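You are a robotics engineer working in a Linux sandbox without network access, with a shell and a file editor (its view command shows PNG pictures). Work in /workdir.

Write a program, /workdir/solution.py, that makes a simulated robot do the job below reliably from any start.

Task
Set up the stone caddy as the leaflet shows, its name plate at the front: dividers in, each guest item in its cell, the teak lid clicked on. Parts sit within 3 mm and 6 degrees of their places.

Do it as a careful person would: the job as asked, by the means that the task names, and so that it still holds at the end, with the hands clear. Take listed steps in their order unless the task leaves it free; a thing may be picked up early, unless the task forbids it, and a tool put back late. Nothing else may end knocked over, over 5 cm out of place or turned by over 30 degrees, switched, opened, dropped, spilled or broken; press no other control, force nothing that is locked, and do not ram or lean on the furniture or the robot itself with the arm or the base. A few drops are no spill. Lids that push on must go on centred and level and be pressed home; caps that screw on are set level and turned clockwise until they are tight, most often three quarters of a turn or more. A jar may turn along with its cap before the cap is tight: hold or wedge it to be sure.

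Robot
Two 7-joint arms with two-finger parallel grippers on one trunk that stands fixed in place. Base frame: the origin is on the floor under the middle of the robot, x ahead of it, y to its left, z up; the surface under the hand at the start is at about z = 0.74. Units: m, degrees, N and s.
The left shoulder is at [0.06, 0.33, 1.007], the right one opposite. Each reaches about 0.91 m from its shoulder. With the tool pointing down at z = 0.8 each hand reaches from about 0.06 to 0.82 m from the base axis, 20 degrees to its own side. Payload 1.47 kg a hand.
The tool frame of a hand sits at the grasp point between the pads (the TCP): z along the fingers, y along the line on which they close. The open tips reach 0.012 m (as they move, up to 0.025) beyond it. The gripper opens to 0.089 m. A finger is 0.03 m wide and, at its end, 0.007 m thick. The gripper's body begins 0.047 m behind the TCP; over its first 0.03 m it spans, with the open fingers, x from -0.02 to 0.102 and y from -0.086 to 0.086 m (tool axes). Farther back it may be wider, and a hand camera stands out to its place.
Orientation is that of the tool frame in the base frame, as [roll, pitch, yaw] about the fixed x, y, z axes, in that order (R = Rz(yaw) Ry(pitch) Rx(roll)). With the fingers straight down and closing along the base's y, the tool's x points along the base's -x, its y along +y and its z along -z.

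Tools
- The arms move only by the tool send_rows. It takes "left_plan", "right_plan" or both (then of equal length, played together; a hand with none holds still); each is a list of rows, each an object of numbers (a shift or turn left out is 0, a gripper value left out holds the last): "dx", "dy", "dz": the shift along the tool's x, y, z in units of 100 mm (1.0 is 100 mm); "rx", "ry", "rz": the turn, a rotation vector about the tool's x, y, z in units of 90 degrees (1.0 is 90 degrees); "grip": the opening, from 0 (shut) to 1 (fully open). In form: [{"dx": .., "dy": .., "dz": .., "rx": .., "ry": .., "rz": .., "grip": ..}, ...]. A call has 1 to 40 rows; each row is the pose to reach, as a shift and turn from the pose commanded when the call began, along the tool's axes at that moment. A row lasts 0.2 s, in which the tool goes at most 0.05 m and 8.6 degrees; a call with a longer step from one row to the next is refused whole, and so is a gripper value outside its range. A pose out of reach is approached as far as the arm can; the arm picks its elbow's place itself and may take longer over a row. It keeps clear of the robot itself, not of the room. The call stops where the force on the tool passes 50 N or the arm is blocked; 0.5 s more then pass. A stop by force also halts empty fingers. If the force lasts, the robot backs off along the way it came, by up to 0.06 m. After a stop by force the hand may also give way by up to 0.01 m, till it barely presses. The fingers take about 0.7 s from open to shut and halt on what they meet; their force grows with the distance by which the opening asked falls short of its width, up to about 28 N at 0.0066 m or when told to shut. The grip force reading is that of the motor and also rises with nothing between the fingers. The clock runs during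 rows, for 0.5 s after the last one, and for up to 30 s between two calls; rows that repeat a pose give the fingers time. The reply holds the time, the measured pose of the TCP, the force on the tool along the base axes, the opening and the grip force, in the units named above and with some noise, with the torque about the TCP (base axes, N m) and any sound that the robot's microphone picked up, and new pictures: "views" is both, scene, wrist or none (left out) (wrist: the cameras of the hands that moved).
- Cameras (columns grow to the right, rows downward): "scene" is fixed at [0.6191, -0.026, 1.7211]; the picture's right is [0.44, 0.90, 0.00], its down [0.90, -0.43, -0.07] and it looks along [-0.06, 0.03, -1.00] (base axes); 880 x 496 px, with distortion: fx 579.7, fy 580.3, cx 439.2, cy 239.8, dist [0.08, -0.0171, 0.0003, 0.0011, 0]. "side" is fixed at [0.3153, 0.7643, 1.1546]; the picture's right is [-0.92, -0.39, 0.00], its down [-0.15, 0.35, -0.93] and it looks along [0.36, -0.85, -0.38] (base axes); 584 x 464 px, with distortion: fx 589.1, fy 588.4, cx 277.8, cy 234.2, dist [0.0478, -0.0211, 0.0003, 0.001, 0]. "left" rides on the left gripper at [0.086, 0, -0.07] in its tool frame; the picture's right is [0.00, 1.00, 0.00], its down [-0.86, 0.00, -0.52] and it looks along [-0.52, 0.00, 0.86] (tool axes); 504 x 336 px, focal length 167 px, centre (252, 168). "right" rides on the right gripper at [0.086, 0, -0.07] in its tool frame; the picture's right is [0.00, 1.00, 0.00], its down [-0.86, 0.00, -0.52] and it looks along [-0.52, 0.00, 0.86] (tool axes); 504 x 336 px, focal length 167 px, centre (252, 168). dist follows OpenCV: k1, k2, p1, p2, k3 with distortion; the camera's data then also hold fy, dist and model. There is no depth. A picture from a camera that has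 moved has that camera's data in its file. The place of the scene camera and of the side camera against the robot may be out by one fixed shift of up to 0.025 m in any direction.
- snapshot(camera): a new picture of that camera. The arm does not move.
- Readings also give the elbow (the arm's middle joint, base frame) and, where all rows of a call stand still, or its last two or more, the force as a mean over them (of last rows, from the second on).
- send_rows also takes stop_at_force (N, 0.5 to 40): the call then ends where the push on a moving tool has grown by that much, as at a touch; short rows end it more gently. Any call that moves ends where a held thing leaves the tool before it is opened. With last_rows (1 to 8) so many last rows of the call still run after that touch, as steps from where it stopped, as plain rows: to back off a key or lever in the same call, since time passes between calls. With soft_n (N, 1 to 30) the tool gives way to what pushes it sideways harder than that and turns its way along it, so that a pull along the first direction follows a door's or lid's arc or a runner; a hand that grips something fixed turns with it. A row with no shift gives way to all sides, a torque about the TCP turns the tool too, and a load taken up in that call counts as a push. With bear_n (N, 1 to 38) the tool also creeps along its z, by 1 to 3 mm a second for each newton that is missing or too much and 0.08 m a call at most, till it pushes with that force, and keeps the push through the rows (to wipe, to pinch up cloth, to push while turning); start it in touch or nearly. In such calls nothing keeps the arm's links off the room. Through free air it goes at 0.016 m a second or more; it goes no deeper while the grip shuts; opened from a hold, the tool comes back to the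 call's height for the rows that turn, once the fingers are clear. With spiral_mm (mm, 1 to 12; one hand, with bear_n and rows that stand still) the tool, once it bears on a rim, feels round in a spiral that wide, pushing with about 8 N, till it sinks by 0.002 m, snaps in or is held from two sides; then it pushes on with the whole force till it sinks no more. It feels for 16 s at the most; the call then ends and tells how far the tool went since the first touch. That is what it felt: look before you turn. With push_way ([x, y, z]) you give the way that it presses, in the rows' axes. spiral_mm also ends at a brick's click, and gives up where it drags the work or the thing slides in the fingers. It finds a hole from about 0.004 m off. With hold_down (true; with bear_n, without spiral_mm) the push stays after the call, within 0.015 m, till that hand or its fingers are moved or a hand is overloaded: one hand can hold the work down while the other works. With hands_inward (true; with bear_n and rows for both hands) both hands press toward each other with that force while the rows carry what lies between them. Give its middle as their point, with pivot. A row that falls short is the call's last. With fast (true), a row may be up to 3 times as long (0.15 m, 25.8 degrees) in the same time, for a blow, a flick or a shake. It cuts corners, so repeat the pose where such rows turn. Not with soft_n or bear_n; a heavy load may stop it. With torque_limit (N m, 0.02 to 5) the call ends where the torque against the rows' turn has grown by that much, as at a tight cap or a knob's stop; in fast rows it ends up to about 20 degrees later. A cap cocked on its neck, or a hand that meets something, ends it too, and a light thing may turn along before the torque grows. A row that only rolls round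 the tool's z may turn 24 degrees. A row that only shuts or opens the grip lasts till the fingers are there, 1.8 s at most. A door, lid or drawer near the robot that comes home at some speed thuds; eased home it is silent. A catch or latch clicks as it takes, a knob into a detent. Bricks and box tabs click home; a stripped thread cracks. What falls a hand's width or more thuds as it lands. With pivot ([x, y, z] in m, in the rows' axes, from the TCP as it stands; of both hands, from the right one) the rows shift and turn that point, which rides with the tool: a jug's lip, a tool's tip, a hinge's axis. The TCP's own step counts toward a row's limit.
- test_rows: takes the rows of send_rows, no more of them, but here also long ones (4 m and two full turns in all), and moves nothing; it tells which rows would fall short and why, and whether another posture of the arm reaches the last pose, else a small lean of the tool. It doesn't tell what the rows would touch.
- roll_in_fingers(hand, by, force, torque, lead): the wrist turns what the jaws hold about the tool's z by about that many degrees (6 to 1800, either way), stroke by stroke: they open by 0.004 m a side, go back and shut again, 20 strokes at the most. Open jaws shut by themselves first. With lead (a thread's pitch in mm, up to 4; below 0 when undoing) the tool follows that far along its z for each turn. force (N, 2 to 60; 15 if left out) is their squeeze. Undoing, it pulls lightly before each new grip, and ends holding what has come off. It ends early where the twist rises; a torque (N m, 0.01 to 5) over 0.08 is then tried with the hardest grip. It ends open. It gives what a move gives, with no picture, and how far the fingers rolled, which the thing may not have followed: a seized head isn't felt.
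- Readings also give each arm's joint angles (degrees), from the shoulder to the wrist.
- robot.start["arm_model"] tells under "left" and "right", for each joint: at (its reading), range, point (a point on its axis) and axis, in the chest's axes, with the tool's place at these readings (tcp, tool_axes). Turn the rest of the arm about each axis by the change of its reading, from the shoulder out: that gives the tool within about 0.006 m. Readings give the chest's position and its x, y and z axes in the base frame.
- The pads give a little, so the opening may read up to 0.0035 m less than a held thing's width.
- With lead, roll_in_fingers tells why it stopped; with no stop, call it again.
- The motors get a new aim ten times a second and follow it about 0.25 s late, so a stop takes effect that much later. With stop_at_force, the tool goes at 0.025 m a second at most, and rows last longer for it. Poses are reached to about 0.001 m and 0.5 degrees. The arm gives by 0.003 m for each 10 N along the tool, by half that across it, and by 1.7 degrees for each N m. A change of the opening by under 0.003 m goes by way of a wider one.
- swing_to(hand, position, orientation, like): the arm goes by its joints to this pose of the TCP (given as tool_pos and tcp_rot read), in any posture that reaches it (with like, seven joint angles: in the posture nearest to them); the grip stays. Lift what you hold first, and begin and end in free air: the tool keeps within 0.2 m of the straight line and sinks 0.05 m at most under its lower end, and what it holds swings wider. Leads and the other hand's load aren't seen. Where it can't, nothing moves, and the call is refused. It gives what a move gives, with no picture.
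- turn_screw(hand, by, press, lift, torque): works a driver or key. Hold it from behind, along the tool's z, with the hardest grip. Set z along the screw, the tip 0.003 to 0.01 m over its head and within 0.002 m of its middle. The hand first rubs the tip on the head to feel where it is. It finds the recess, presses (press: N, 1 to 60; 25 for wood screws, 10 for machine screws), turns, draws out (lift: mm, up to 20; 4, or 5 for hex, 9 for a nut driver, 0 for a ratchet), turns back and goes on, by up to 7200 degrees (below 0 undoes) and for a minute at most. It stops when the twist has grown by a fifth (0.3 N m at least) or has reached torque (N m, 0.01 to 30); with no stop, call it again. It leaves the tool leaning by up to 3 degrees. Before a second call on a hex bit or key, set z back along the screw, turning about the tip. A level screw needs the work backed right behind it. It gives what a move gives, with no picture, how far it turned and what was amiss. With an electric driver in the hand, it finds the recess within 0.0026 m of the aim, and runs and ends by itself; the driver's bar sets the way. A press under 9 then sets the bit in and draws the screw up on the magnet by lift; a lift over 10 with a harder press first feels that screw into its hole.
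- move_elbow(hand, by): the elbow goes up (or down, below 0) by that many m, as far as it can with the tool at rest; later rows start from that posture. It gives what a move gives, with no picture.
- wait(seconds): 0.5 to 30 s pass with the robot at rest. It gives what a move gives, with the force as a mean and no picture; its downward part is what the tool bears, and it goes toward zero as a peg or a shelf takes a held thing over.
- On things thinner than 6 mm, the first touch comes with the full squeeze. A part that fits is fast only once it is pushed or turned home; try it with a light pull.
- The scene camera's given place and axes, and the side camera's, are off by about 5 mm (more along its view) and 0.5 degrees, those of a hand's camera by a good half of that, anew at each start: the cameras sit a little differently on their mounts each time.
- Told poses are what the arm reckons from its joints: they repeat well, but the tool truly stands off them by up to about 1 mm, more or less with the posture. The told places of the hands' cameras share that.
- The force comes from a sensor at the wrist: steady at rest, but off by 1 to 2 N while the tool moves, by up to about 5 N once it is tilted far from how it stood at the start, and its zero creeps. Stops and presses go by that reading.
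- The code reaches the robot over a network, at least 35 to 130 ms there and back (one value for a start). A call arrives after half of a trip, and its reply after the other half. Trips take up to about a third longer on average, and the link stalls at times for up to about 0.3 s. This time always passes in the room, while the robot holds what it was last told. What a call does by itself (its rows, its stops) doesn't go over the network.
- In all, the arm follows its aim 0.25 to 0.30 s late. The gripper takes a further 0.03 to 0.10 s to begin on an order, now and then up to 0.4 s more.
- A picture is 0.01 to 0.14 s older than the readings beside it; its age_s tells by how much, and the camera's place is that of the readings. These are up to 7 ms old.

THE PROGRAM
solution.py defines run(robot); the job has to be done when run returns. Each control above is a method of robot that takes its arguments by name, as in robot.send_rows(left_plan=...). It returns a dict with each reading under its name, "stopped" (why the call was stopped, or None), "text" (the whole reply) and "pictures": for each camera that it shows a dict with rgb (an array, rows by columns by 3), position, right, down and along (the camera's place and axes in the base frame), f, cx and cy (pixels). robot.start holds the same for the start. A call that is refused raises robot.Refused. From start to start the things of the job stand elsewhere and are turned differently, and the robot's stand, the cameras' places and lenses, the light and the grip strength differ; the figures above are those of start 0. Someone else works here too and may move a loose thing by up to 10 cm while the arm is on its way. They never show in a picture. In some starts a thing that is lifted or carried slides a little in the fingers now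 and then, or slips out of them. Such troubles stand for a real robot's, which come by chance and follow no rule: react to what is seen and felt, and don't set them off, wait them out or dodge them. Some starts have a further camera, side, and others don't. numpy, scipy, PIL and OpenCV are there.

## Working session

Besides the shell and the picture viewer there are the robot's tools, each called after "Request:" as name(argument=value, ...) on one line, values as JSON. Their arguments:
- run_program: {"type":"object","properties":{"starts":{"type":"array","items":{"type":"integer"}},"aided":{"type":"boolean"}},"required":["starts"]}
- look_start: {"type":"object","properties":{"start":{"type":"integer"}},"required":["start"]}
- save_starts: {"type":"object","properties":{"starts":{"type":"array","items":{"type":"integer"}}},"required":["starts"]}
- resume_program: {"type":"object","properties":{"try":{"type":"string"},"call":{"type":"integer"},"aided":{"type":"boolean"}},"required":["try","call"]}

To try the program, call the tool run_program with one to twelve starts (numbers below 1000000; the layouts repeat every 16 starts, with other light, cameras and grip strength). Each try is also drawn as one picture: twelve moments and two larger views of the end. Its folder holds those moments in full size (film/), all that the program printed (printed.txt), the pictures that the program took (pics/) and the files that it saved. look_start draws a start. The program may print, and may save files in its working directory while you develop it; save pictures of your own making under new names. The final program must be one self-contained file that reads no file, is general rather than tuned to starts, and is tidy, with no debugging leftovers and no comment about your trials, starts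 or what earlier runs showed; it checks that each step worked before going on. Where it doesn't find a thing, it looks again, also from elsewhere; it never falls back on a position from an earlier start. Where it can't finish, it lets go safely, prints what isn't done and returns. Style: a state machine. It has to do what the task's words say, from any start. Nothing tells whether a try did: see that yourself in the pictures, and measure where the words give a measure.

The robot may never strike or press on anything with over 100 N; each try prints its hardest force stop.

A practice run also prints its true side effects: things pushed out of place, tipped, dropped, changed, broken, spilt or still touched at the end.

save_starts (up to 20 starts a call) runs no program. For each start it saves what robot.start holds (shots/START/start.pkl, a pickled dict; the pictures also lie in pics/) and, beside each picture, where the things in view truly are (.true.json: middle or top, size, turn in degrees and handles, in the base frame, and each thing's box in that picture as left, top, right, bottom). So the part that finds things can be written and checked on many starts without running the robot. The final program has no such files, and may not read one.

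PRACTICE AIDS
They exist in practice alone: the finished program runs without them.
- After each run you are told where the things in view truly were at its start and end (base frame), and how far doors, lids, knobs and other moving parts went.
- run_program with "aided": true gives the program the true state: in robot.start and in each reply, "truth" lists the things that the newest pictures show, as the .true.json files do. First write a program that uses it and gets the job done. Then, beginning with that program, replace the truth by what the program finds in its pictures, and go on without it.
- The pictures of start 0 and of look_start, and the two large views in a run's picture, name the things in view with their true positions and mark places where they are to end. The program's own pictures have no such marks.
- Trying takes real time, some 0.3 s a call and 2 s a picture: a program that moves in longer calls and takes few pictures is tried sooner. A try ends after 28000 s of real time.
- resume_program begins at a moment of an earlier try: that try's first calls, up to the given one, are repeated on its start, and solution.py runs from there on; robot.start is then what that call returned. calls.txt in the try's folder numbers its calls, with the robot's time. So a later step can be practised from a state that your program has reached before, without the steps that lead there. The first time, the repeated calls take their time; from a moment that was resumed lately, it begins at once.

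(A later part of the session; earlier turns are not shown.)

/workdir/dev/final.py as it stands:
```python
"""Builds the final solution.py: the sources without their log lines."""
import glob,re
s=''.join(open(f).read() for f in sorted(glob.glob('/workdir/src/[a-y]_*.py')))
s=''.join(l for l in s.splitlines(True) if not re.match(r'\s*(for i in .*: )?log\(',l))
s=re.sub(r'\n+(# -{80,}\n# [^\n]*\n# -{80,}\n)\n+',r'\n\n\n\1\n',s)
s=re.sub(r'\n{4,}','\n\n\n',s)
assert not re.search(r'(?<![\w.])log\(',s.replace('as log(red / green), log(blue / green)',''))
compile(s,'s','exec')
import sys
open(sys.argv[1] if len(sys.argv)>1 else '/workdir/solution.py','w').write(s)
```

```bash
cd /workdir; cat src/f_world.py
```

```text
# ---------------------------------------------------------------------------------------------
# What is known of the table
# ---------------------------------------------------------------------------------------------

class World:
    """The things, where they were last seen, and the bare table between them."""

    def __init__(self):
        self.fixes = {camera: np.zeros(6) for camera in ('scene', 'side', 'left', 'right')}
        self.leaflet, self.stand = make_leaflet(), make_stand()
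        self.caddy, self.parts = make_caddy(), make_parts()
        self.jar, self.lid = self.parts[-2:]
        self.front_known = False
        self.room = np.zeros(GROUND.shape[:2], np.float32)

    def known(self, *but):
        return [thing for thing in [self.leaflet, self.caddy] + self.parts
                if thing.pose is not None and thing not in but]

    def loose(self):
        return [part for part in self.parts if not part.placed]

    def lying(self, *but):
        """The loose parts that are known to be somewhere."""
        return [part for part in self.loose() if part.pose is not None and part not in but]

    def place_of(self, part):
        """The pose that the part is to have."""
        return (self.jar if part is self.lid else self.caddy).pose @ part.home

    def obstacles(self, *but):
        return self.known(*but) + [self.stand] * (self.stand.pose is not None)

    def hiders(self, *but):
        return [(thing.shape, thing.pose) for thing in self.obstacles(*but)]

    def hidden(self, points, eye, *but):
        """Which of the points are hidden from the eye by something."""
        hidden = np.zeros(len(points), bool)
        for shape, pose in self.hiders(*but):
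            starts = apply(inverse(pose), points)
            hidden |= shape.crosses(starts, apply(inverse(pose), eye) - starts, 0.005)
        return hidden

    def move_caddy(self, pose):
        """Gives the caddy a new pose; what is in it goes along."""
        for part in self.parts:
            if part.placed:
                part.pose = pose @ inverse(self.caddy.pose) @ part.pose
        self.caddy.pose = pose

    def others(self, thing):
        """What else is known. The parts in the caddy count as the caddy, and the stand is no
        more than a backdrop to the dividers."""
        if thing is self.caddy:
            return self.known(thing, *(part for part in self.parts if part.placed))
        return self.known(thing) if thing.is_divider else self.obstacles(thing)

    def gone(self, view, thing, least):
        """Whether the view shows that the thing has left its place."""
        merit = Search(view, thing, self.others(thing)).merit(thing.pose)
        log('merit', view.camera, thing.name, merit)
        return merit is not None and merit < least

    def find(self, view, thing):
        """Seeks the thing all over the table; tells whether it was found."""
        best, found = 0.85, None
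        hiders = [(other.shape, other.pose) for other in self.others(thing)]
        for merit, pose, rest in Search(view, thing, self.others(thing)).anywhere():
            mistaken = {rest, thing.rest} == {'racked', 'upright'}      # they look alike from afar
            if merit > 0.5 and not mistaken and not self.over_caddy(thing, pose):
                estimate = measure([view], thing, pose, rest, hiders)
                score = merit + 0.5 * estimate.share + 0.1 * (rest == thing.rest)
                log('find', view.camera, thing.name, rest, merit, estimate.share, estimate.pose[:3, 3] * 1000)
                if score > best:
                    best, found = score, (estimate.pose, rest)
        if found and thing is self.caddy and self.front_known:
            flipped = abs(wrap(yaw_of(found[0]) - yaw_of(thing.pose))) > 90
            self.move_caddy(found[0] @ turn('z', 180 * flipped))
        elif found:
            thing.pose, thing.rest = found
            if thing.rest == 'fallen':
                thing.fell_near = thing.middle
        return found is not None

    def over_caddy(self, thing, pose):
        if thing is self.caddy or self.caddy.pose is None:
            return False
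        middle = apply(inverse(self.caddy.pose) @ pose, thing.shape.middle)
        return np.all(np.abs(middle[:2]) < CADDY_HALF)

    def likely_spot(self, view, part):
        """Where to look for a fallen part: where its colour shows near the place of its fall, or
        farther off once that has been in vain."""
        if part.pose is not None:
            return part.middle
        chart = seen_from_above(view, Search(view, part, self.others(part)).own, TABLE + RIM)
        away = np.linalg.norm(GROUND - part.fell_near[:2], axis=-1) / (1 + 2 * len(part.looked))
        chart = cv2.blur(chart, (11, 11)) * np.exp(-(away / 0.15) ** 2)
        for spot in part.looked:
            chart[np.linalg.norm(GROUND - spot[:2], axis=-1) < 0.05] = 0
        cell = np.unravel_index(chart.argmax(), chart.shape)
        log('spot', chart[cell], GROUND[cell] * 1000, part.fell_near * 1000)
        return np.r_[GROUND[cell] if chart[cell] > 0.08 else part.fell_near[:2], TABLE + 0.075]

    def guesses(self, searches, part, middle):
        """The poses, with their rests, that a part may have whose colours show about the middle:
        those that suit them best, and either way up in a cell of the caddy."""
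        for pose, rest in first_guesses(searches, middle):
            pose = climb(searches, pose, rest)
            if rest == 'astray' or not self.over_caddy(part, pose):
                yield pose, rest
                if rest in ('fallen', 'astray'):
                    yield part.turned_over(pose), rest
        for column, row in itertools.product((-1, 0, 1), (-1, 1)):
            pose = self.caddy.pose @ cell_pose(column, row)
            if length((pose[:3, 3] - middle)[:2]) < PITCH / 2:
                yield pose, 'astray'
                yield pose @ shift(z=part.top) @ turn('y', 180), 'astray'

    def locate(self, views, part, spot):
        """Finds out how the part lies near the spot, be it on the table or on something else;
        tells whether it was found."""
        space = coloured_space([Search(view, part, self.others(part)) for view in views], spot)
        if len(space) < 10:
            return False
        middle, found = np.median(space, axis=0), []
        searches = [Search(view, part, self.others(part), middle[2] - 0.03) for view in views]
        for pose, rest in self.guesses(searches, part, middle):
            estimate = measure(views, part, pose, rest, self.hiders(part), (8, 6, 4, 3, 2, 1.5))
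            found.append((max(overlap(searches, estimate.pose), 0), estimate, rest))
        most = max(covered for covered, _, _ in found) + 1
        scores = [covered / most + estimate.share + 0.15 * (rest != 'astray')
                  for covered, estimate, rest in found]
        for i in np.argsort(scores)[::-1][:6]: log('locate', part.name, found[i][2], found[i][0] / most, found[i][1].share, found[i][1].sought, apply(found[i][1].pose, part.shape.middle) * 1000, 'z', found[i][1].pose[:3, 2])
        _, estimate, rest = found[int(np.argmax(scores))]
        if estimate.share < 0.45:
            return False
        part.pose, part.rest, part.fell_near = estimate.pose, rest, None
        if len(part.shape.solids) == 1:
            self.judge_way_up(views, part)
        return True

    def contrast_of_marks(self, views, part, pose):
        """How much the part's best seen mark stands out from the surface on both sides of it."""
        best = 0.0
        for view, (points, way, step) in itertools.product(views, part.marks):
            points, way, step = apply(pose, points), pose[:3, :3] @ way, step @ pose[:3, :3].T
            pixels = view.project(np.array([points, points - step, points + step]))
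            eye = view.pose[:3, 3]
            shown = view.open_to(pixels[0]) & ~self.hidden(points + way * 0.004, eye, part)
            if shown.mean() > 0.4 and unit(eye - points[0]) @ way > 0.25:
                colours = np.log(view.sample(view.rgb, pixels) + 10)[:, shown]
                best = max(best, np.linalg.norm(colours[1:] - colours[0], axis=-1).min(0).mean())
        return best

    def judge_way_up(self, views, part):
        """For a part whose outline is the same both ways up: turns its pose over if the marks show
        better so. Where they don't tell, the more upright pose is taken."""
        poses = part.pose, part.turned_over(part.pose)
        contrasts = [self.contrast_of_marks(views, part, pose) for pose in poses]
        log('   marks', *contrasts)
        part.in_doubt = max(contrasts) < 2 * min(contrasts) + 0.15
        part.pose = poses[np.argmax(contrasts + part.in_doubt * np.array(poses)[:, 2, 2])]

    def survey(self, view):
        """Forgets the loose parts that have left their places, and seeks all that is missing."""
        if self.leaflet.pose is None:
            merit, pose = find_leaflet(view, self.leaflet)
            if merit < 0.5:
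                raise Setback('the leaflet is not to be seen')
            self.leaflet.pose = measure([view], self.leaflet, pose, 'upright', [], (4, 3, 2)).pose
        for part in self.lying():
            if self.gone(view, part, 0.5):
                part.forget()
        if self.caddy.pose is None or self.gone(view, self.caddy, 0.7):
            self.find(view, self.caddy)
        for part in self.loose():
            if part.pose is None and not part.held:
                self.find(view, part)
        racked = [part.pose for part in self.lying() if part.rest == 'racked']
        if len(racked) == 3:
            self.stand.pose = standing(*np.mean(racked, axis=0)[:2, 3], TABLE, yaw_of(racked[0]))
        self.chart_room(view)

    def align_scene(self, view):
        """Corrects the fixed camera's place by the caddy, which has been measured from close by."""
        seen = climb([Search(view, self.caddy, [])], self.caddy.pose, self.caddy.rest)
        place = self.fixes[view.camera][:3] + view.told[:3, :3].T @ (self.caddy.pose - seen)[:3, 3]
        if length(place) > 0.04:
            raise Setback('the caddy has been moved')
        self.fixes[view.camera][:3] = place
        caddy = Estimate(self.caddy.shape, self.caddy.colours, self.caddy.pose, np.zeros(6))
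        fit([(view, [caddy])], self.hiders(self.caddy),
            camera_spread=(0.02, 0.02, 0.015, 0.5, 0.5, 0.5))
        log('aligned', self.fixes[view.camera][:3] * 1000, caddy.share)
        for thing in [self.leaflet] + self.loose():
            if thing.rest != 'astray':
                thing.pose = None
        self.survey(view)

    def plate_shows(self, view, side):
        """Whether the brass plate is seen on the caddy's long wall toward side."""
        y = CADDY_HALF[1] * np.sign(self.caddy.pose[:3, 1] @ side)
        points = apply(self.caddy.pose, [(x, y, z) for x in np.linspace(-0.022, 0.022, 12)
                                         for z in np.linspace(0.008, 0.032, 13)])
        pixels = view.project(points)
        free = view.open_to(pixels) & ~self.hidden(points, view.pose[:3, 3], self.caddy)
        brass = view.sample(view.masks['yellow'], pixels[None])[0]
        log('plate', free.mean(), brass[free].mean())
        return free.mean() > 0.3 and brass[free].mean() > 0.04

    def fit_caddy(self, views, hiders=(), camera_spread=None):
        """Fits the caddy, which may be some way off its known pose."""
        caddy = self.caddy
        start = climb([Search(views[0], caddy, self.others(caddy))], caddy.pose, caddy.rest)
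        estimate = Estimate(caddy.shape, caddy.colours, start, (0.02, 0.02, 0, 0, 0, 3))
        fit([(view, [estimate]) for view in views], self.hiders(caddy) + list(hiders),
            (8, 6, 4, 3, 2, 1.5, 1.5), camera_spread)
        return estimate

    def measure_caddy(self, views, calibrate):
        """Measures the caddy from close by; with calibrate, also how the camera is mounted."""
        estimate = self.fit_caddy(views, (), (0.004,) * 3 + (0.5,) * 3 if calibrate else None)
        log('caddy', calibrate, (estimate.pose - self.caddy.pose)[:2, 3] * 1000, estimate.matched, estimate.sought, estimate.change[6], self.fixes[views[0].camera][:3] * 1000, np.degrees(self.fixes[views[0].camera][3:]))
        if estimate.share < 0.4:
            if calibrate:
                self.fixes[views[0].camera][:] = 0
            raise Setback('the caddy is not where it was')
        self.move_caddy(estimate.pose)

    def refine(self, views, part):
        """Measures a loose part from close by. The last of the views must show it there, and its
        neighbours where they were."""
        search = Search(views[-1], part, self.others(part))
        rough = len(views) == 1 and part.rest != 'astray'
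        pose = climb([search], part.pose, part.rest) if rough else part.pose
        estimate = measure(views, part, pose, part.rest, self.hiders(part), (6, 4, 3, 2, 1.5))
        merit = search.merit(estimate.pose)
        log('refine', part.name, 'merit', merit, 'share', estimate.share, estimate.sought, 'climb', (pose - part.pose)[:2, 3] * 1000, 'moved', (estimate.pose - part.pose)[:2, 3] * 1000, wrap(yaw_of(estimate.pose) - yaw_of(part.pose)), 'at', estimate.pose[:2, 3] * 1000)
        if estimate.share < 0.5 or (len(views) == 1 if merit is None else merit < 0.3):
            part.forget()
            raise Setback('the %s is not where it was' % part.name)
        part.pose = estimate.pose
        for other in self.lying(part):
            near = not other.is_divider and length(other.middle - part.middle) < 0.25
            if near and self.gone(views[-1], other, 0.1):
                other.forget()
                raise Setback('the %s has been moved' % other.name)

    def measure_hold(self, view, hand):
        """Measures how the held part sits in the fingers. It may have sunk there, and a divider
        may have pitched."""
        part, down = hand.held, -view.tool[2, :3]
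        spread = (0.0004, 0.0003, 0.003, 0.2, 4 * part.is_divider, 0.2)
        estimates = [Estimate(part.shape, part.colours, shift(*down * sunk) @ hand.hold, spread,
                              shift(z=tip_reach(hand.gap) - 0.006), in_hand=True)
                     for sunk in (0.001, 0.005, 0.009)[:1 if part.is_divider else 3]]
        for estimate in estimates:
            fit([(view, [estimate])], self.hiders())
        best = max(estimates, key=lambda estimate: estimate.share)
        log('hold', part.name, (best.pose - hand.hold)[:3, 3] * 1000, np.degrees(best.change[3:6]), best.matched, best.sought)
        if abs(np.degrees(best.change[4])) > 1.2:
            hand.hold = best.pose
        elif not part.is_divider:
            hand.hold = shift(*down * max(down @ (best.pose - hand.hold)[:3, 3], 0)) @ hand.hold

    def track(self, views, thing, pose, spread, hiders=()):
        """Fits a thing that should be much at this pose."""
        estimate = Estimate(thing.shape, thing.colours, pose, spread)
        fit([(view, [estimate]) for view in views], self.hiders(thing) + list(hiders))
        log('track', thing.name, estimate.change[:3] * 1000, np.degrees(estimate.change[3:6]), estimate.matched, estimate.sought)
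        return estimate

    def sight_in(self, view, hand):
        """Measures the held part and what it goes into in one picture."""
        self.measure_hold(view, hand)
        held = [(hand.held.shape, hand.pose @ hand.hold)]
        caddy = self.track([view], self.caddy, self.caddy.pose, (5e-4, 5e-4, 0, 0, 0, 0.3), held)
        if caddy.share < 0.85:
            caddy = max(caddy, self.fit_caddy([view], held), key=lambda estimate: estimate.share)
            log('wide', caddy.share, (caddy.pose - self.caddy.pose)[:2, 3] * 1000)
        if caddy.share < 0.5:
            self.find(view, self.caddy)
            raise Setback('the caddy is not where it was')
        self.move_caddy(caddy.pose)
        if hand.held is self.lid:
            jar = self.track([view], self.jar, self.jar.pose, (5e-4, 5e-4, 0, 0, 0, 0), held)
            self.jar.pose = jar.pose

    def sits(self, views, part):
        """Whether the views show the part down at its place, and upright; if so, notes that."""
        place, spin = self.place_of(part), 3 * bool(part.period)
        free = self.track(views, part, place, (0.001, 0.001, 0.004, 3, 3, spin))
        seen = free.share >= 0.4 and free.matched >= 20
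        if not seen or free.change[2] > 0.0035 or lean_of(free.pose) > 5:
            return False
        if not part.is_divider:
            place = self.track(views, part, place, (0.001, 0.001, 0, 0, 0, spin)).pose
        part.pose, part.rest, part.fell_near = place, 'upright', None
        return True

    def missing(self, view):
        """The items that should show in the caddy by their colours, and don't."""
        return [part for part in self.parts if not part.is_divider and part is not self.jar
                and (Search(view, part, []).merit(part.pose) or 0) < 0.25]

    def chart_room(self, view):
        """Maps how far each spot is from anything but bare table and the known things."""
        bare = view.masks['table'] & ~view.masks['dark']
        for thing in self.known(self.leaflet):
            if thing.rest != 'racked':
                mask, window = view.silhouette(thing.shape, thing.pose, 5)
                bare[window] |= mask
        bare = cv2.morphologyEx(bare.astype(np.uint8), cv2.MORPH_CLOSE, disc(2))
        chart = seen_from_above(view, bare, TABLE + STAND_TOP / 2) > 0.5
        self.room = cv2.distanceTransform(chart.astype(np.uint8), cv2.DIST_L2, 5) * CELL

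    def room_at(self, points):
        cells = np.round((points[..., :2] - GROUND[0, 0]) / CELL).astype(int)
        cells = np.clip(cells, 0, np.array(self.room.shape) - 1)
        return self.room[cells[..., 0], cells[..., 1]]

    def clearance(self, points, *but):
        """How near the points come to a thing, or to low clutter; 0.03 at the most."""
        points = points.reshape(-1, 3)
        least = 0.03
        low = points[points[:, 2] < TABLE + STAND_TOP + least]
        if len(low):
            above = np.maximum(low[:, 2] - TABLE - STAND_TOP, 0)
            least = min(least, np.hypot(self.room_at(low), above).min())
        for thing in self.obstacles(*but):
            corners = apply(thing.pose, thing.shape.corners)
            near = np.all((points > corners.min(0) - least) & (points < corners.max(0) + least), 1)
            if near.any():
                local = apply(inverse(thing.pose), points[near])
                least = min(least, thing.shape.distance(local).min())
        return least
```

```bash
cd /workdir; head -40 runs/039_start203/calls.txt; cat runs/039_start203/printed.txt; ls runs/039_start203 runs/039_start203/film; cat dev/dbg.py; cat dev/build.sh; wc -l runs/039_start203/calls.txt
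```

```text
1 3.4 s send_rows
2 7.6 s swing_to
3 10.2 s send_rows
4 14.5 s swing_to
5 14.6 s snapshot
6 23.8 s send_rows
7 28.2 s send_rows
8 29.2 s send_rows
9 36.3 s send_rows
10 37.3 s send_rows
11 42.1 s send_rows
12 44.5 s send_rows
13 45.5 s send_rows
14 50.2 s send_rows
15 51.0 s send_rows
16 52.8 s swing_to
17 52.9 s snapshot
18 58.8 s send_rows
19 63.4 s send_rows
20 64.2 s send_rows
21 65.2 s send_rows
22 69.3 s send_rows
23 70.4 s send_rows
24 74.6 s send_rows
25 75.7 s send_rows
26 79.7 s send_rows
27 80.7 s send_rows
28 91.2 s send_rows
29 94.0 s send_rows
30 95.0 s send_rows
31 98.8 s send_rows
32 100.0 s send_rows
33 101.0 s send_rows
34 101.9 s send_rows
35 103.5 s send_rows
36 104.5 s send_rows
37 106.1 s send_rows
38 107.5 s send_rows
39 111.4 s send_rows
40 114.1 s send_rows
Setback: the teak lid does not go home
Setback: the caddy is not where it was
Setback: the teak lid does not go home
Setback: the teak lid does not go home
The caddy is set up.
runs/039_start203:
calls.txt
film
film.png
pics
printed.txt
solution.py

runs/039_start203/film:
00_0s.png
01_50s.png
02_99s.png
03_142s.png
04_226s.png
05_333s.png
06_476s.png
07_607s.png
08_703s.png
09_794s.png
10_938s.png
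11_1037s.png


# ---- development hooks ----
import pickle, time, os, traceback
_LOG = open('log.txt', 'w')
_T = [0.0]
def _fmt(a):
    if isinstance(a, (float, np.floating)): return '%.2f' % a
    if isinstance(a, np.ndarray): return '[' + ' '.join('%.2f' % x for x in a.ravel()) + ']'
    return str(a)
def log(*a):
    if a[0] == 'merit' and (a[3] is None or a[3] > 0.72): return
    _LOG.write('%.0f #%d ' % (_T[0], _N[0]) + ' '.join(map(_fmt, a)) + '\n'); _LOG.flush()
_N = [0]
_fit0 = fit
_F = [0]
def fit(sightings, hiders=(), reaches=(4, 3, 2, 1.5), camera_spread=None):
    v0 = sightings[0][0]
    _fit0(sightings, hiders, reaches, camera_spread)
    if v0.tool is not None and len(sightings) != 3:
        m = [(v, e, *find_edges(v, e.shape, e.frame(v) @ e.pose, e.colours, list(hiders), 1.5)[:4]) for v, es in sightings for e in es]
        _F[0] += 1
        os.makedirs('fits', exist_ok=True)
        ims = []
        for view, _ in sightings[:4]:
            k = 2
            im = cv2.resize(view.rgb[:, :, ::-1].astype(np.uint8), None, fx=k, fy=k, interpolation=cv2.INTER_CUBIC)
            for v, e, pts, pix, nrm, _ in m:
                if v is not view: continue
                pose = e.frame(v) @ e.pose
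                for q in v.project(apply(pose, e.shape.edges(apply(inverse(pose), v.pose[:3, 3]))[0])):
                    cv2.circle(im, tuple(np.int32(np.round((q + .5) * k - .5))), 0, (0, 0, 255), -1)
                if len(pts):
                    miss = ((v.project(apply(pose, pts)) - pix) * nrm).sum(1)
                    for q, d in zip(pix, miss):
                        cv2.circle(im, tuple(np.int32(np.round((q + .5) * k - .5))), 1, (0, 255, 0) if abs(d) < .8 else (0, 255, 255), -1)
            ims.append(im[60:600, 204:804])
        cv2.imwrite('fits/%03d_%d.jpg' % (_N[0], _F[0]), np.hstack(ims))
_view0 = View.__init__
def _view(self, camera, picture, *a, **k):
    _view0(self, camera, picture, *a, **k); self.picture = picture
    os.makedirs('views', exist_ok=True)
    w = _JOB[0].world if _JOB else None
    state = w and dict(fixes={c: f.copy() for c, f in w.fixes.items()}, things={t.name: (t.pose, t.rest, getattr(t, 'placed', False)) for t in [w.leaflet, w.caddy] + w.parts}, held={h.name: (h.held and h.held.name, h.hold) for h in _JOB[0].hands})
    if _TR[0] and w:
        for h in _JOB[0].hands:
            if h.held and h.name == camera:
                mid = apply(h.pose @ h.hold, h.held.shape.middle)
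                ts = [t for t in _TR[0] if h.held.name.replace('first ', '').replace('second ', '') in t['name']]
                if ts:
                    t = min(ts, key=lambda t: length(mid - t['centre']))
                    log('  true-hold', (np.array(t['centre']) - mid) @ h.pose[:3, :3] * 1000, 'tilt', t['tilt'])
    if _TR[0] and w and camera == 'scene':
        for th in w.known(w.leaflet):
            nm = th.name.replace('first ', '').replace('second ', '')
            ts = [t for t in _TR[0] if nm in t['name']]
            if ts:
                t = min(ts, key=lambda t: length(th.middle - t['centre']))
                if length(th.middle - t['centre']) > 0.006 or t['tilt'] > 2: log('  TRUE', th.name, (np.array(t['centre']) - th.middle) * 1000, 'tilt', t['tilt'])
        for th in w.parts:
            if th.pose is None: log('  TRUE missing', th.name, [(t['centre'], t['yaw'], t['tilt']) for t in _TR[0] if th.name.replace('first ', '').replace('second ', '') in t['name']]) if w.front_known else None
    pickle.dump(dict(camera=camera, picture=picture, tool=self.tool, gap=self.gap, state=state, truth=_TR[0]), open('views/%03d.pkl' % _N[0], 'wb'))
View.__init__ = _view
_JOB, _TR = [], [None]
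def _inject(robot, k): return robot.send_rows(**k)
class _Spy:
    def __init__(s, r): s.r = r; s.start = r.start; s.Refused = r.Refused
    def __getattr__(s, n):
        def call(**k):
            _N[0] += 1
            r = _inject(s.r, k) if n == 'send_rows' else getattr(s.r, n)(**k)
            _T[0] = r.get('t', _T[0]); _TR[0] = r.get('truth')
            snd = {k: v for k, v in r.items() if not k.startswith(('left_', 'right_', 'chest')) and k not in ('t', 'text', 'pictures', 'truth', 'stopped') and 'allow a turn' not in k and 'stopped in' not in k and k != 'taken'}
            if r.get('stopped') and 'as much as was asked' not in r['stopped'] or snd: log('  !', n, r.get('stopped'), snd)
            return r
        return call
def _traced(name):
    f = getattr(Job, name)
    def g(self, *a):
        t = time.process_time()
        log('>', name, self.part and self.part.name, self.hand and self.hand.name)
        if name in ('choose',): pickle.dump((self.world.fixes, self.world.room, {t.name: (t.pose, t.rest, getattr(t, 'placed', False)) for t in [self.world.leaflet, self.world.caddy] + self.world.parts}, [h.calibrated for h in self.hands], self.caddy_set), open('views/state%03d.pkl' % _N[0], 'wb'))
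        try: return f(self, *a)
        except Exception as e:
            log('  EXC', repr(e)); raise
    setattr(Job, name, g)
for _n, _f in list(vars(Job).items()):
    if callable(_f) and _f.__code__.co_argcount == 1 and _n not in ('run', 'snapped', 'next_step', 'other_views', 'tick_off'): _traced(_n)
def run(robot):
    job = Job(_Spy(robot)); _JOB.append(job); t = time.process_time()
    if os.path.exists('/workdir/dev/resume.pkl'):
        fixes, job.world.room, things, cal, job.caddy_set = pickle.load(open('/workdir/dev/resume.pkl', 'rb'))
        job.world.fixes.update(fixes); job.world.front_known = True
        for th in [job.world.leaflet, job.world.caddy] + job.world.parts: th.pose, th.rest, th.placed = things[th.name]
        for h, c in zip(job.hands, cal): h.calibrated = c
    try: job.run()
    except Exception: log(traceback.format_exc()); raise
    log('cpu', time.process_time() - t)
#!/bin/bash
# usage: build.sh [extra dev files]
cd /workdir && cat src/[a-y]_*.py "$@" > solution.py && python -c "compile(open('solution.py').read(),'s','exec')"
515 runs/039_start203/calls.txt
```

```bash
cd /workdir; cat > solution.py <<'E'
def run(robot):
    print(robot.start['stopped'])
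    print(robot.start['text'][:1500])
E
head -24 runs/040_start203/calls.txt | tr '\n' ';'
```

```text
1 3.5 s send_rows;2 7.6 s swing_to;3 10.2 s send_rows;4 14.5 s swing_to;5 14.6 s snapshot;6 25.2 s send_rows;7 29.6 s send_rows;8 30.6 s send_rows;9 39.1 s send_rows;10 40.1 s send_rows;11 44.9 s send_rows;12 47.3 s send_rows;13 48.3 s send_rows;14 53.0 s send_rows;15 54.4 s send_rows;16 55.4 s send_rows;17 60.2 s send_rows;18 64.8 s send_rows;19 65.8 s send_rows;20 66.8 s send_rows;21 73.2 s send_rows;22 77.8 s send_rows;23 79.0 s send_rows;24 80.0 s send_rows;
```

Request:
resume_program(try="039_start203", call=15)

```text
start 203: the program ran to its end; ended at 51 s after 0 calls; force stops 0; side effects: none; picture: runs/041_start203/film.png
truly, at the start (base frame, m): stone caddy middle [0.761, 0.189, 0.76], turned 99.0 degrees; long divider middle [0.593, 0.378, 0.766], turned -61.0 degrees; short divider middle [0.632, 0.4, 0.766], turned -61.0 degrees; short divider middle [0.671, 0.422, 0.766], turned -61.0 degrees; guest shampoo bottle middle [0.582, 0.124, 0.786], turned 174.0 degrees; guest body lotion bottle middle [0.725, 0.025, 0.786], turned -52.0 degrees; guest shower gel bottle middle [0.497, -0.178, 0.786], turned -95.0 degrees; bath salts box middle [0.597, 0.264, 0.769], turned -164.0 degrees; shower cap box middle [0.458, 0.088, 0.769], turned 39.0 degrees; cotton jar middle [0.796, 0.06, 0.766], turned -97.0 degrees; teak lid middle [0.534, -0.058, 0.747], turned -76.0 degrees; divider stand middle [0.632, 0.4, 0.748], turned -61.0 degrees
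truly, at the end (base frame, m): stone caddy middle [0.761, 0.189, 0.76], turned 99.0 degrees; long divider middle [0.593, 0.378, 0.766], turned -61.0 degrees; short divider middle [0.632, 0.4, 0.766], turned -61.0 degrees; short divider middle [0.671, 0.422, 0.766], turned -61.0 degrees; guest shampoo bottle middle [0.582, 0.124, 0.786], turned 174.0 degrees; guest body lotion bottle middle [0.725, 0.025, 0.786], turned -52.0 degrees; guest shower gel bottle middle [0.497, -0.178, 0.786], turned -95.0 degrees; bath salts box middle [0.597, 0.264, 0.769], turned -164.0 degrees; shower cap box middle [0.458, 0.088, 0.769], turned 39.0 degrees; cotton jar middle [0.796, 0.06, 0.766], turned -97.0 degrees; teak lid middle [0.534, -0.058, 0.747], turned -76.0 degrees; divider stand middle [0.632, 0.4, 0.748], turned -61.0 degrees
None
t: 51.0
left_tool_pos: [0.4544, 0.2628, 0.9997]
left_tcp_rot: [179.9, 0.0, 8.6]
left_force: [-0.1, 0.1, 0.3]
left_mean force: [-0.01, 0.25, 0.28]
left_wrist_torque: [-0.02, -0.02, 0.0]
left_finger_gap: 0.0887
left_grip_force: 0.1
left_joint angles: [25.5, -15.0, -14.4, 126.6, -3.9, 68.0, 21.6]
left_elbow: [0.042, 0.3532, 1.3028]
right_tool_pos: [0.2701, -0.4101, 1.0002]
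right_tcp_rot: [-179.8, 0.1, -90.0]
right_force: [0.0, -0.3, 0.1]
right_mean force: [0.07, -0.24, 0.07]
right_wrist_torque: [0.05, 0.0, 0.0]
right_finger_gap: 0.0887
right_grip_force: 0.1
right_joint angles: [-21.9, -53.0, 0.6, 152.2, 0.6, 80.6, 68.4]
right_elbow: [-0.1278, -0.2539, 1.2251]
left joints allow a turn about the tool's z of: [250.0, -160.0]
chest position: [0.0, -0.0, 1.007]
chest axes: [[1.0, 0.0, 0.0], [0.0, 1.0, 0.0], [0.0, 0.0, 1.0]]
```

```bash
cd /workdir; python dev/final.py; python - <<'E'
L=[l.split() for l in open('runs/039_start203/calls.txt')]
p=0;out=[]
for l in L:
    t=float(l[1]); k=l[3]
    s='%.1f'%(t-p)
    if k=='snapshot': out.append('| [%s @%.0f]\n'%(l[0],t))
    elif k=='swing_to': out.append('S'+s)
    else: out.append(s)
    p=t
print(' '.join(out))
E
ls runs/039_start203/pics | tr '\n' ' '
```

```text
3.4 S4.2 2.6 S4.3 | [5 @15]
 9.2 4.4 1.0 7.1 1.0 4.8 2.4 1.0 4.7 0.8 S1.8 | [17 @53]
 5.9 4.6 0.8 1.0 4.1 1.1 4.2 1.1 4.0 1.0 10.5 2.8 1.0 3.8 1.2 1.0 0.9 1.6 1.0 1.6 1.4 3.9 2.7 1.0 1.4 3.5 S2.1 | [45 @122]
 6.2 3.7 1.0 1.3 2.0 1.2 4.6 2.8 1.0 1.2 4.7 1.0 S1.9 | [59 @155]
 5.5 4.6 1.2 1.0 4.3 1.0 4.3 1.0 4.1 1.0 8.9 1.4 1.0 3.7 1.3 1.0 0.9 1.8 1.0 1.2 1.4 4.3 1.0 2.0 1.8 1.8 4.6 1.6 1.0 1.4 1.0 1.0 4.5 S3.6 | [94 @236]
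 5.6 1.6 1.0 3.7 1.2 1.0 1.0 1.8 1.0 1.2 1.4 4.7 1.0 2.0 1.8 4.6 2.2 1.2 1.4 1.6 0.8 1.0 4.1 S2.0 | [119 @285]
 5.9 1.8 1.0 4.0 1.2 1.0 0.9 1.8 1.0 1.0 1.4 4.7 1.0 1.9 4.6 3.5 1.0 1.4 1.0 1.0 4.5 S1.9 | [142 @333]
 5.7 3.2 1.0 3.9 1.2 1.0 1.0 1.4 1.0 1.7 1.4 4.6 1.0 1.9 1.8 1.8 4.7 3.5 1.2 1.5 0.8 1.0 4.1 S1.6 | [167 @385]
 6.2 2.4 1.0 4.2 1.0 1.0 0.9 3.2 1.1 1.7 1.2 4.0 1.3 1.2 2.2 4.0 S2.3 | [185 @424]
 5.6 2.2 1.0 4.0 1.2 1.0 0.9 1.5 1.0 1.7 1.4 4.1 1.0 2.0 1.8 1.8 4.6 3.5 1.0 1.4 0.8 1.0 4.1 S3.4 | [210 @476]
 5.6 4.0 1.0 4.0 1.2 1.0 1.0 1.4 1.0 1.7 1.5 4.7 1.2 1.0 2.0 4.6 3.3 1.0 1.5 0.9 1.0 4.1 S3.1 | [234 @528]
 5.3 1.2 1.0 3.7 1.2 1.0 0.9 1.6 1.0 1.6 1.4 3.7 1.0 2.0 1.8 1.9 4.6 3.2 1.0 1.4 0.8 1.1 4.1 S2.1 | [259 @576]
 5.3 1.6 1.0 3.5 1.2 1.1 0.9 1.6 1.0 1.5 1.4 4.1 1.0 2.0 1.8 1.8 4.6 3.3 1.0 1.4 0.8 1.0 4.4 S2.0 | [284 @626]
 5.9 3.6 1.0 4.1 1.2 1.0 0.9 2.6 1.0 1.6 1.4 3.0 2.5 1.0 1.8 4.7 S2.2 | [302 @665]
 5.4 2.6 1.0 3.8 1.2 1.0 0.9 1.3 1.0 1.7 1.5 3.9 1.0 2.0 1.8 4.6 3.1 1.2 1.0 1.2 0.8 1.0 4.4 S2.0 | [327 @715]
 5.4 3.0 1.0 4.0 1.2 1.0 0.9 1.4 1.0 1.6 1.4 4.3 1.0 2.0 1.8 1.9 1.7 1.9 2.1 1.2 1.2 1.5 1.2 1.2 1.2 1.2 1.2 1.5 1.2 1.2 1.4 1.2 1.2 1.6 1.2 1.2 1.2 1.2 1.2 1.4 1.2 1.2 1.0 0.8 1.9 1.0 1.3 3.2 2.5 1.1 1.2 4.2 S2.4 | [381 @803]
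 5.2 4.6 1.6 1.0 4.7 1.0 4.7 1.0 7.2 1.8 1.0 4.1 1.2 1.0 0.9 1.4 1.0 1.9 1.4 3.1 1.0 2.0 1.8 1.8 2.0 1.2 1.2 1.4 1.2 1.2 1.5 1.2 1.2 1.3 1.2 1.2 1.3 1.2 1.2 1.4 1.2 1.2 1.4 1.2 1.2 1.5 1.2 1.2 1.0 0.8 1.9 1.0 2.0 1.8 1.8 1.2 1.2 1.2 1.3 1.2 1.3 1.2 1.2 1.3 1.2 1.2 1.3 1.2 1.2 1.3 1.2 1.3 1.3 1.2 1.2 1.4 1.2 1.2 1.0 0.8 3.2 2.7 1.0 1.4 4.3 S2.2 | [468 @946]
 5.3 4.6 1.6 1.0 4.7 1.0 4.7 1.0 8.0 1.8 1.1 4.0 1.2 1.0 0.9 1.5 1.0 1.8 1.4 3.3 1.0 2.0 1.8 2.4 1.2 1.2 1.7 1.2 1.2 1.5 1.2 1.5 1.3 1.2 0.8 1.1 2.5 2.5 1.0 1.1 1.0 1.0 1.0 1.2 4.4 S2.2 | [515 @1037]

000_left.json 000_left.png 000_right.json 000_right.png 000_scene.json 000_scene.png 000_side.json 000_side.png 007_scene.json 007_scene.png 011_left.json 011_left.png 015_left.json 015_left.png 019_left.json 019_left.png 024_scene.json 024_scene.png 030_left.json 030_left.png 033_left.json 033_left.png 036_left.json 036_left.png 039_left.json 039_left.png 043_left.json 043_left.png 047_left.json 047_left.png 062_scene.json 062_scene.png 066_left.json 066_left.png 079_scene.json 079_scene.png 084_left.json 084_left.png 086_left.json 086_left.png 089_left.json 089_left.png 091_left.json 091_left.png 095_left.json 095_left.png 098_left.json 098_left.png 106_left.json 106_left.png 117_left.json 117_left.png 120_scene.json 120_scene.png 123_left.json 123_left.png 127_left.json 127_left.png 134_left.json 134_left.png 144_left.json 144_left.png 148_scene.json 148_scene.png 151_left.json 151_left.png 154_left.json 154_left.png 162_left.json 162_left.png 170_left.json 170_left.png 173_scene.json 173_scene.png 176_left.json 176_left.png 179_left.json 179_left.png 187_left.json 187_left.png 197_left.json 197_left.png 200_scene.json 200_scene.png 203_left.json 203_left.png 206_left.json 206_left.png 219_scene.json 219_scene.png 222_left.json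 222_left.png 225_left.json 225_left.png 233_left.json 233_left.png 242_left.json 242_left.png 246_scene.json 246_scene.png 249_left.json 249_left.png 252_left.json 252_left.png 261_left.json 261_left.png 268_left.json 268_left.png 271_scene.json 271_scene.png 274_left.json 274_left.png 277_left.json 277_left.png 284_left.json 284_left.png 294_left.json 294_left.png 297_scene.json 297_scene.png 300_left.json 300_left.png 303_left.json 303_left.png 310_left.json 310_left.png 320_left.json 320_left.png 323_scene.json 323_scene.png 326_left.json 326_left.png 329_left.json 329_left.png 342_scene.json 342_scene.png 345_left.json 345_left.png 348_left.json 348_left.png 355_left.json 355_left.png 365_left.json 365_left.png 368_scene.json 368_scene.png 371_left.json 371_left.png 374_left.json 374_left.png 381_left.json 381_left.png 415_left.json 415_left.png 424_scene.json 424_scene.png 428_left.json 428_left.png 430_left.json 430_left.png 432_left.json 432_left.png 435_left.json 435_left.png 438_left.json 438_left.png 446_left.json 446_left.png 478_left.json 478_left.png 514_scene.json 514_scene.png 518_left.json 518_left.png 520_left.json 520_left.png 522_left.json 522_left.png 525_left.json 525_left.png 528_left.json 528_left.png 536_left.json 536_left.png 551_left.json 551_left.png 562_scene.json 562_scene.png 
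```

View /workdir/runs/039_start203/film.png

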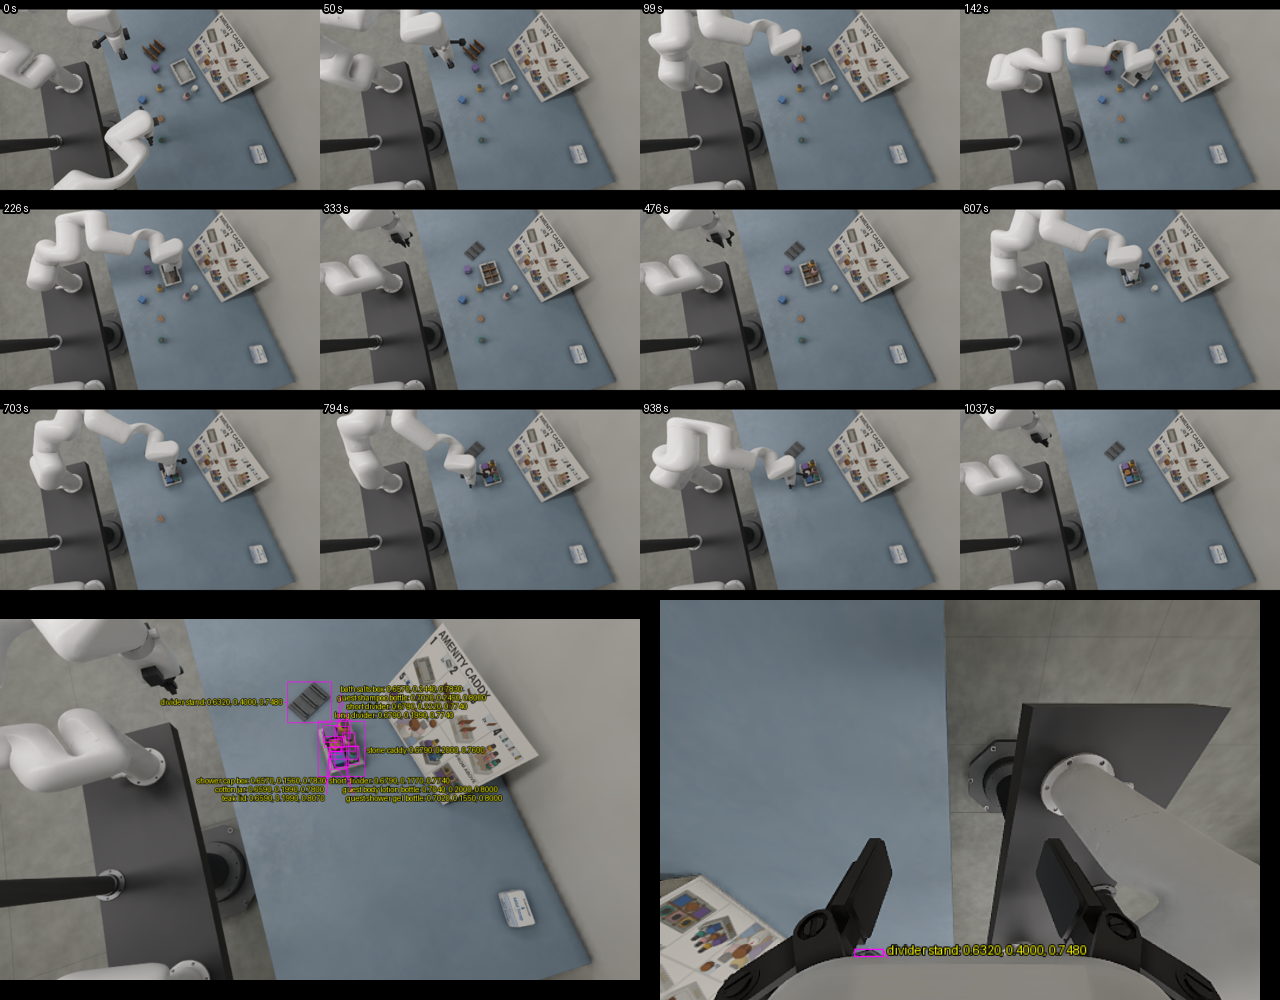

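```bash
cd /workdir; cat > solution.py <<'E'
def run(robot):
    print(robot.start['stopped'])
    print([l for l in robot.start['text'].splitlines() if l.startswith(('left_tool', 'left_force', 'left_fing'))])
E
```

```text
(no output)
```

Request:
resume_program(try="039_start203", call=514)

```text
start 203: the program ran to its end; ended at 1034 s after 0 calls; force stops 0; side effects: none; picture: runs/042_start203/film.png
truly, at the start (base frame, m): stone caddy middle [0.761, 0.189, 0.76], turned 99.0 degrees; long divider middle [0.593, 0.378, 0.766], turned -61.0 degrees; short divider middle [0.632, 0.4, 0.766], turned -61.0 degrees; short divider middle [0.671, 0.422, 0.766], turned -61.0 degrees; guest shampoo bottle middle [0.582, 0.124, 0.786], turned 174.0 degrees; guest body lotion bottle middle [0.725, 0.025, 0.786], turned -52.0 degrees; guest shower gel bottle middle [0.497, -0.178, 0.786], turned -95.0 degrees; bath salts box middle [0.597, 0.264, 0.769], turned -164.0 degrees; shower cap box middle [0.458, 0.088, 0.769], turned 39.0 degrees; cotton jar middle [0.796, 0.06, 0.766], turned -97.0 degrees; teak lid middle [0.534, -0.058, 0.747], turned -76.0 degrees; divider stand middle [0.632, 0.4, 0.748], turned -61.0 degrees
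truly, at the end (base frame, m): stone caddy middle [0.679, 0.2, 0.76], turned -91.0 degrees; long divider middle [0.59, 0.383, 0.766], turned -61.0 degrees; short divider middle [0.679, 0.222, 0.774], turned -1.0 degrees; short divider middle [0.679, 0.177, 0.774], turned -1.0 degrees; guest shampoo bottle middle [0.703, 0.244, 0.8], turned -127.0 degrees; guest body lotion bottle middle [0.702, 0.199, 0.8], turned -81.0 degrees; guest shower gel bottle middle [0.701, 0.155, 0.8], turned -110.0 degrees; bath salts box middle [0.657, 0.244, 0.783], turned 179.0 degrees; shower cap box middle [0.657, 0.155, 0.783], turned 91.0 degrees; cotton jar middle [0.657, 0.2, 0.781], turned -80.0 degrees; teak lid middle [0.666, 0.2, 0.809], turned -58.0 degrees; divider stand middle [0.632, 0.4, 0.748], turned -61.0 degrees
None
['left_tool_pos: [0.2701, 0.4103, 1.0003]', 'left_force: [-0.2, -0.2, 0.1]', 'left_finger_gap: 0.0']
```

```bash
cd /workdir; python dev/final.py; grep -n "teak lid" runs/040_start203/log.txt | head -5; awk '/> pick_to_insert cotton jar/{f=1} f' runs/040_start203/log.txt | cut -c1-190 | head -120
```

```text
29:14 #5 find scene teak lid upright 0.96 1.00 [536.13 -52.02 740.00]
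30:14 #5 find scene teak lid fallen 0.81 0.30 [530.38 -61.76 758.00]
31:14 #5 find scene teak lid fallen 0.81 0.30 [537.17 -49.52 758.00]
60:31 #8 find scene teak lid upright 0.96 1.00 [536.02 -57.22 740.00]
61:31 #8 find scene teak lid fallen 0.79 0.49 [531.16 -60.77 758.00]
777 #339 > pick_to_insert cotton jar left
786 #342 refine cotton jar merit 0.98 share 0.84 151 climb [-2.00 -2.00] moved [-1.28 -2.03] 0.00 at [648.72 42.97]
792 #345 refine cotton jar merit 0.97 share 0.81 299 climb [0.00 0.00] moved [0.16 0.21] 0.00 at [648.88 43.18]
797 #349 grip cotton jar 28.70 27.80 slant 0.00 lean 0.00 play 12.00
799 #350 > insert cotton jar left
804 #352   true-hold [-0.71 0.07 1.74] tilt 0
804 #352 hold cotton jar [0.05 0.18 0.27] [-0.05 0.00 0.00] 43 76
804 #352 track caddy [0.23 -0.48 -0.00] [0.00 0.00 0.29] 72 78
818 #358 lower cotton jar at [0.22 0.21 -5.02] [0.00 -0.00 -0.04]
820 #359    push [0.22 0.21 -4.92] [-0.64 -0.34 -2.57] [0.05 0.02 0.01]
822 #361 > check cotton jar left
824 #363 track cotton jar [0.22 -0.67 2.08] [0.59 2.43 -0.00] 91 104
824 #363 track cotton jar [-0.09 -0.81 0.00] [0.00 0.00 0.00] 90 106
824 #363 > survey cotton jar left
830 #366 > choose cotton jar left
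830 #366 > pick_to_insert teak lid left
840 #369 refine teak lid merit 0.92 share 0.91 88 climb [-2.00 -2.00] moved [-0.80 -1.31] 0.00 at [534.48 -58.13]
846 #372 refine teak lid merit 0.93 share 0.92 177 climb [0.00 0.00] moved [-0.06 0.16] 0.00 at [534.42 -57.97]
851 #376 grip teak lid 36.00 27.60 slant 0.00 lean 0.00 play 12.00
852 #377 > insert teak lid left
858 #379   true-hold [0.04 -0.18 0.96] tilt 0
858 #379 hold teak lid [0.00 0.08 0.01] [-0.01 -0.00 -0.00] 37 47
858 #379 track caddy [-0.09 -0.09 0.00] [-0.00 -0.00 -0.07] 78 154
858 #379 wide 0.54 [-1.71 -0.17]
858 #379 track cotton jar [0.06 -0.12 -0.00] [0.00 0.00 -0.00] 6 7
869 #385 lower teak lid at [0.57 -0.23 -6.65] [-0.00 0.10 0.11]
870 #386    push [-0.44 -0.62 -5.35] [0.24 0.34 -0.93] [0.07 0.07 -0.00]
873 #388 lower teak lid at [0.37 -0.33 -6.55] [0.00 -0.00 0.11]
874 #389    push [-0.33 -0.42 -5.55] [-0.01 0.32 0.01] [0.05 -0.00 -0.01]
876 #390 lower teak lid at [0.77 -0.33 -2.65] [-0.00 0.10 0.11]
877 #391    push [-0.03 -0.02 -2.55] [1.04 -0.27 -2.49] [0.02 0.07 0.01]
880 #393 > check teak lid left
882 #395 track teak lid [-0.35 0.16 -1.03] [0.02 0.34 -0.00] 55 58
882 #395 track teak lid [0.16 0.12 -0.00] [-0.00 0.00 0.00] 57 61
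882 #395 > press teak lid left
888 #398 press 0 [0.01 -0.40 1.14] [-0.90 0.20 2.80]
889 #399 press 1 [0.21 -0.20 1.04] [-1.70 -0.40 5.40]
890 #400 press 2 [0.11 -0.30 0.84] [-0.90 0.00 7.80]
891 #401   ! send_rows None {'heard': 'snap'}
891 #401 press 3 [0.01 -0.50 -0.16] [-2.20 0.60 9.70]
892 #402 press 4 [0.31 -0.40 -0.16] [-2.90 0.10 12.60]
893 #403 > survey teak lid left
900 #406 > choose teak lid left
900 #406 > finish None left
900 #406 cpu 54.26
```

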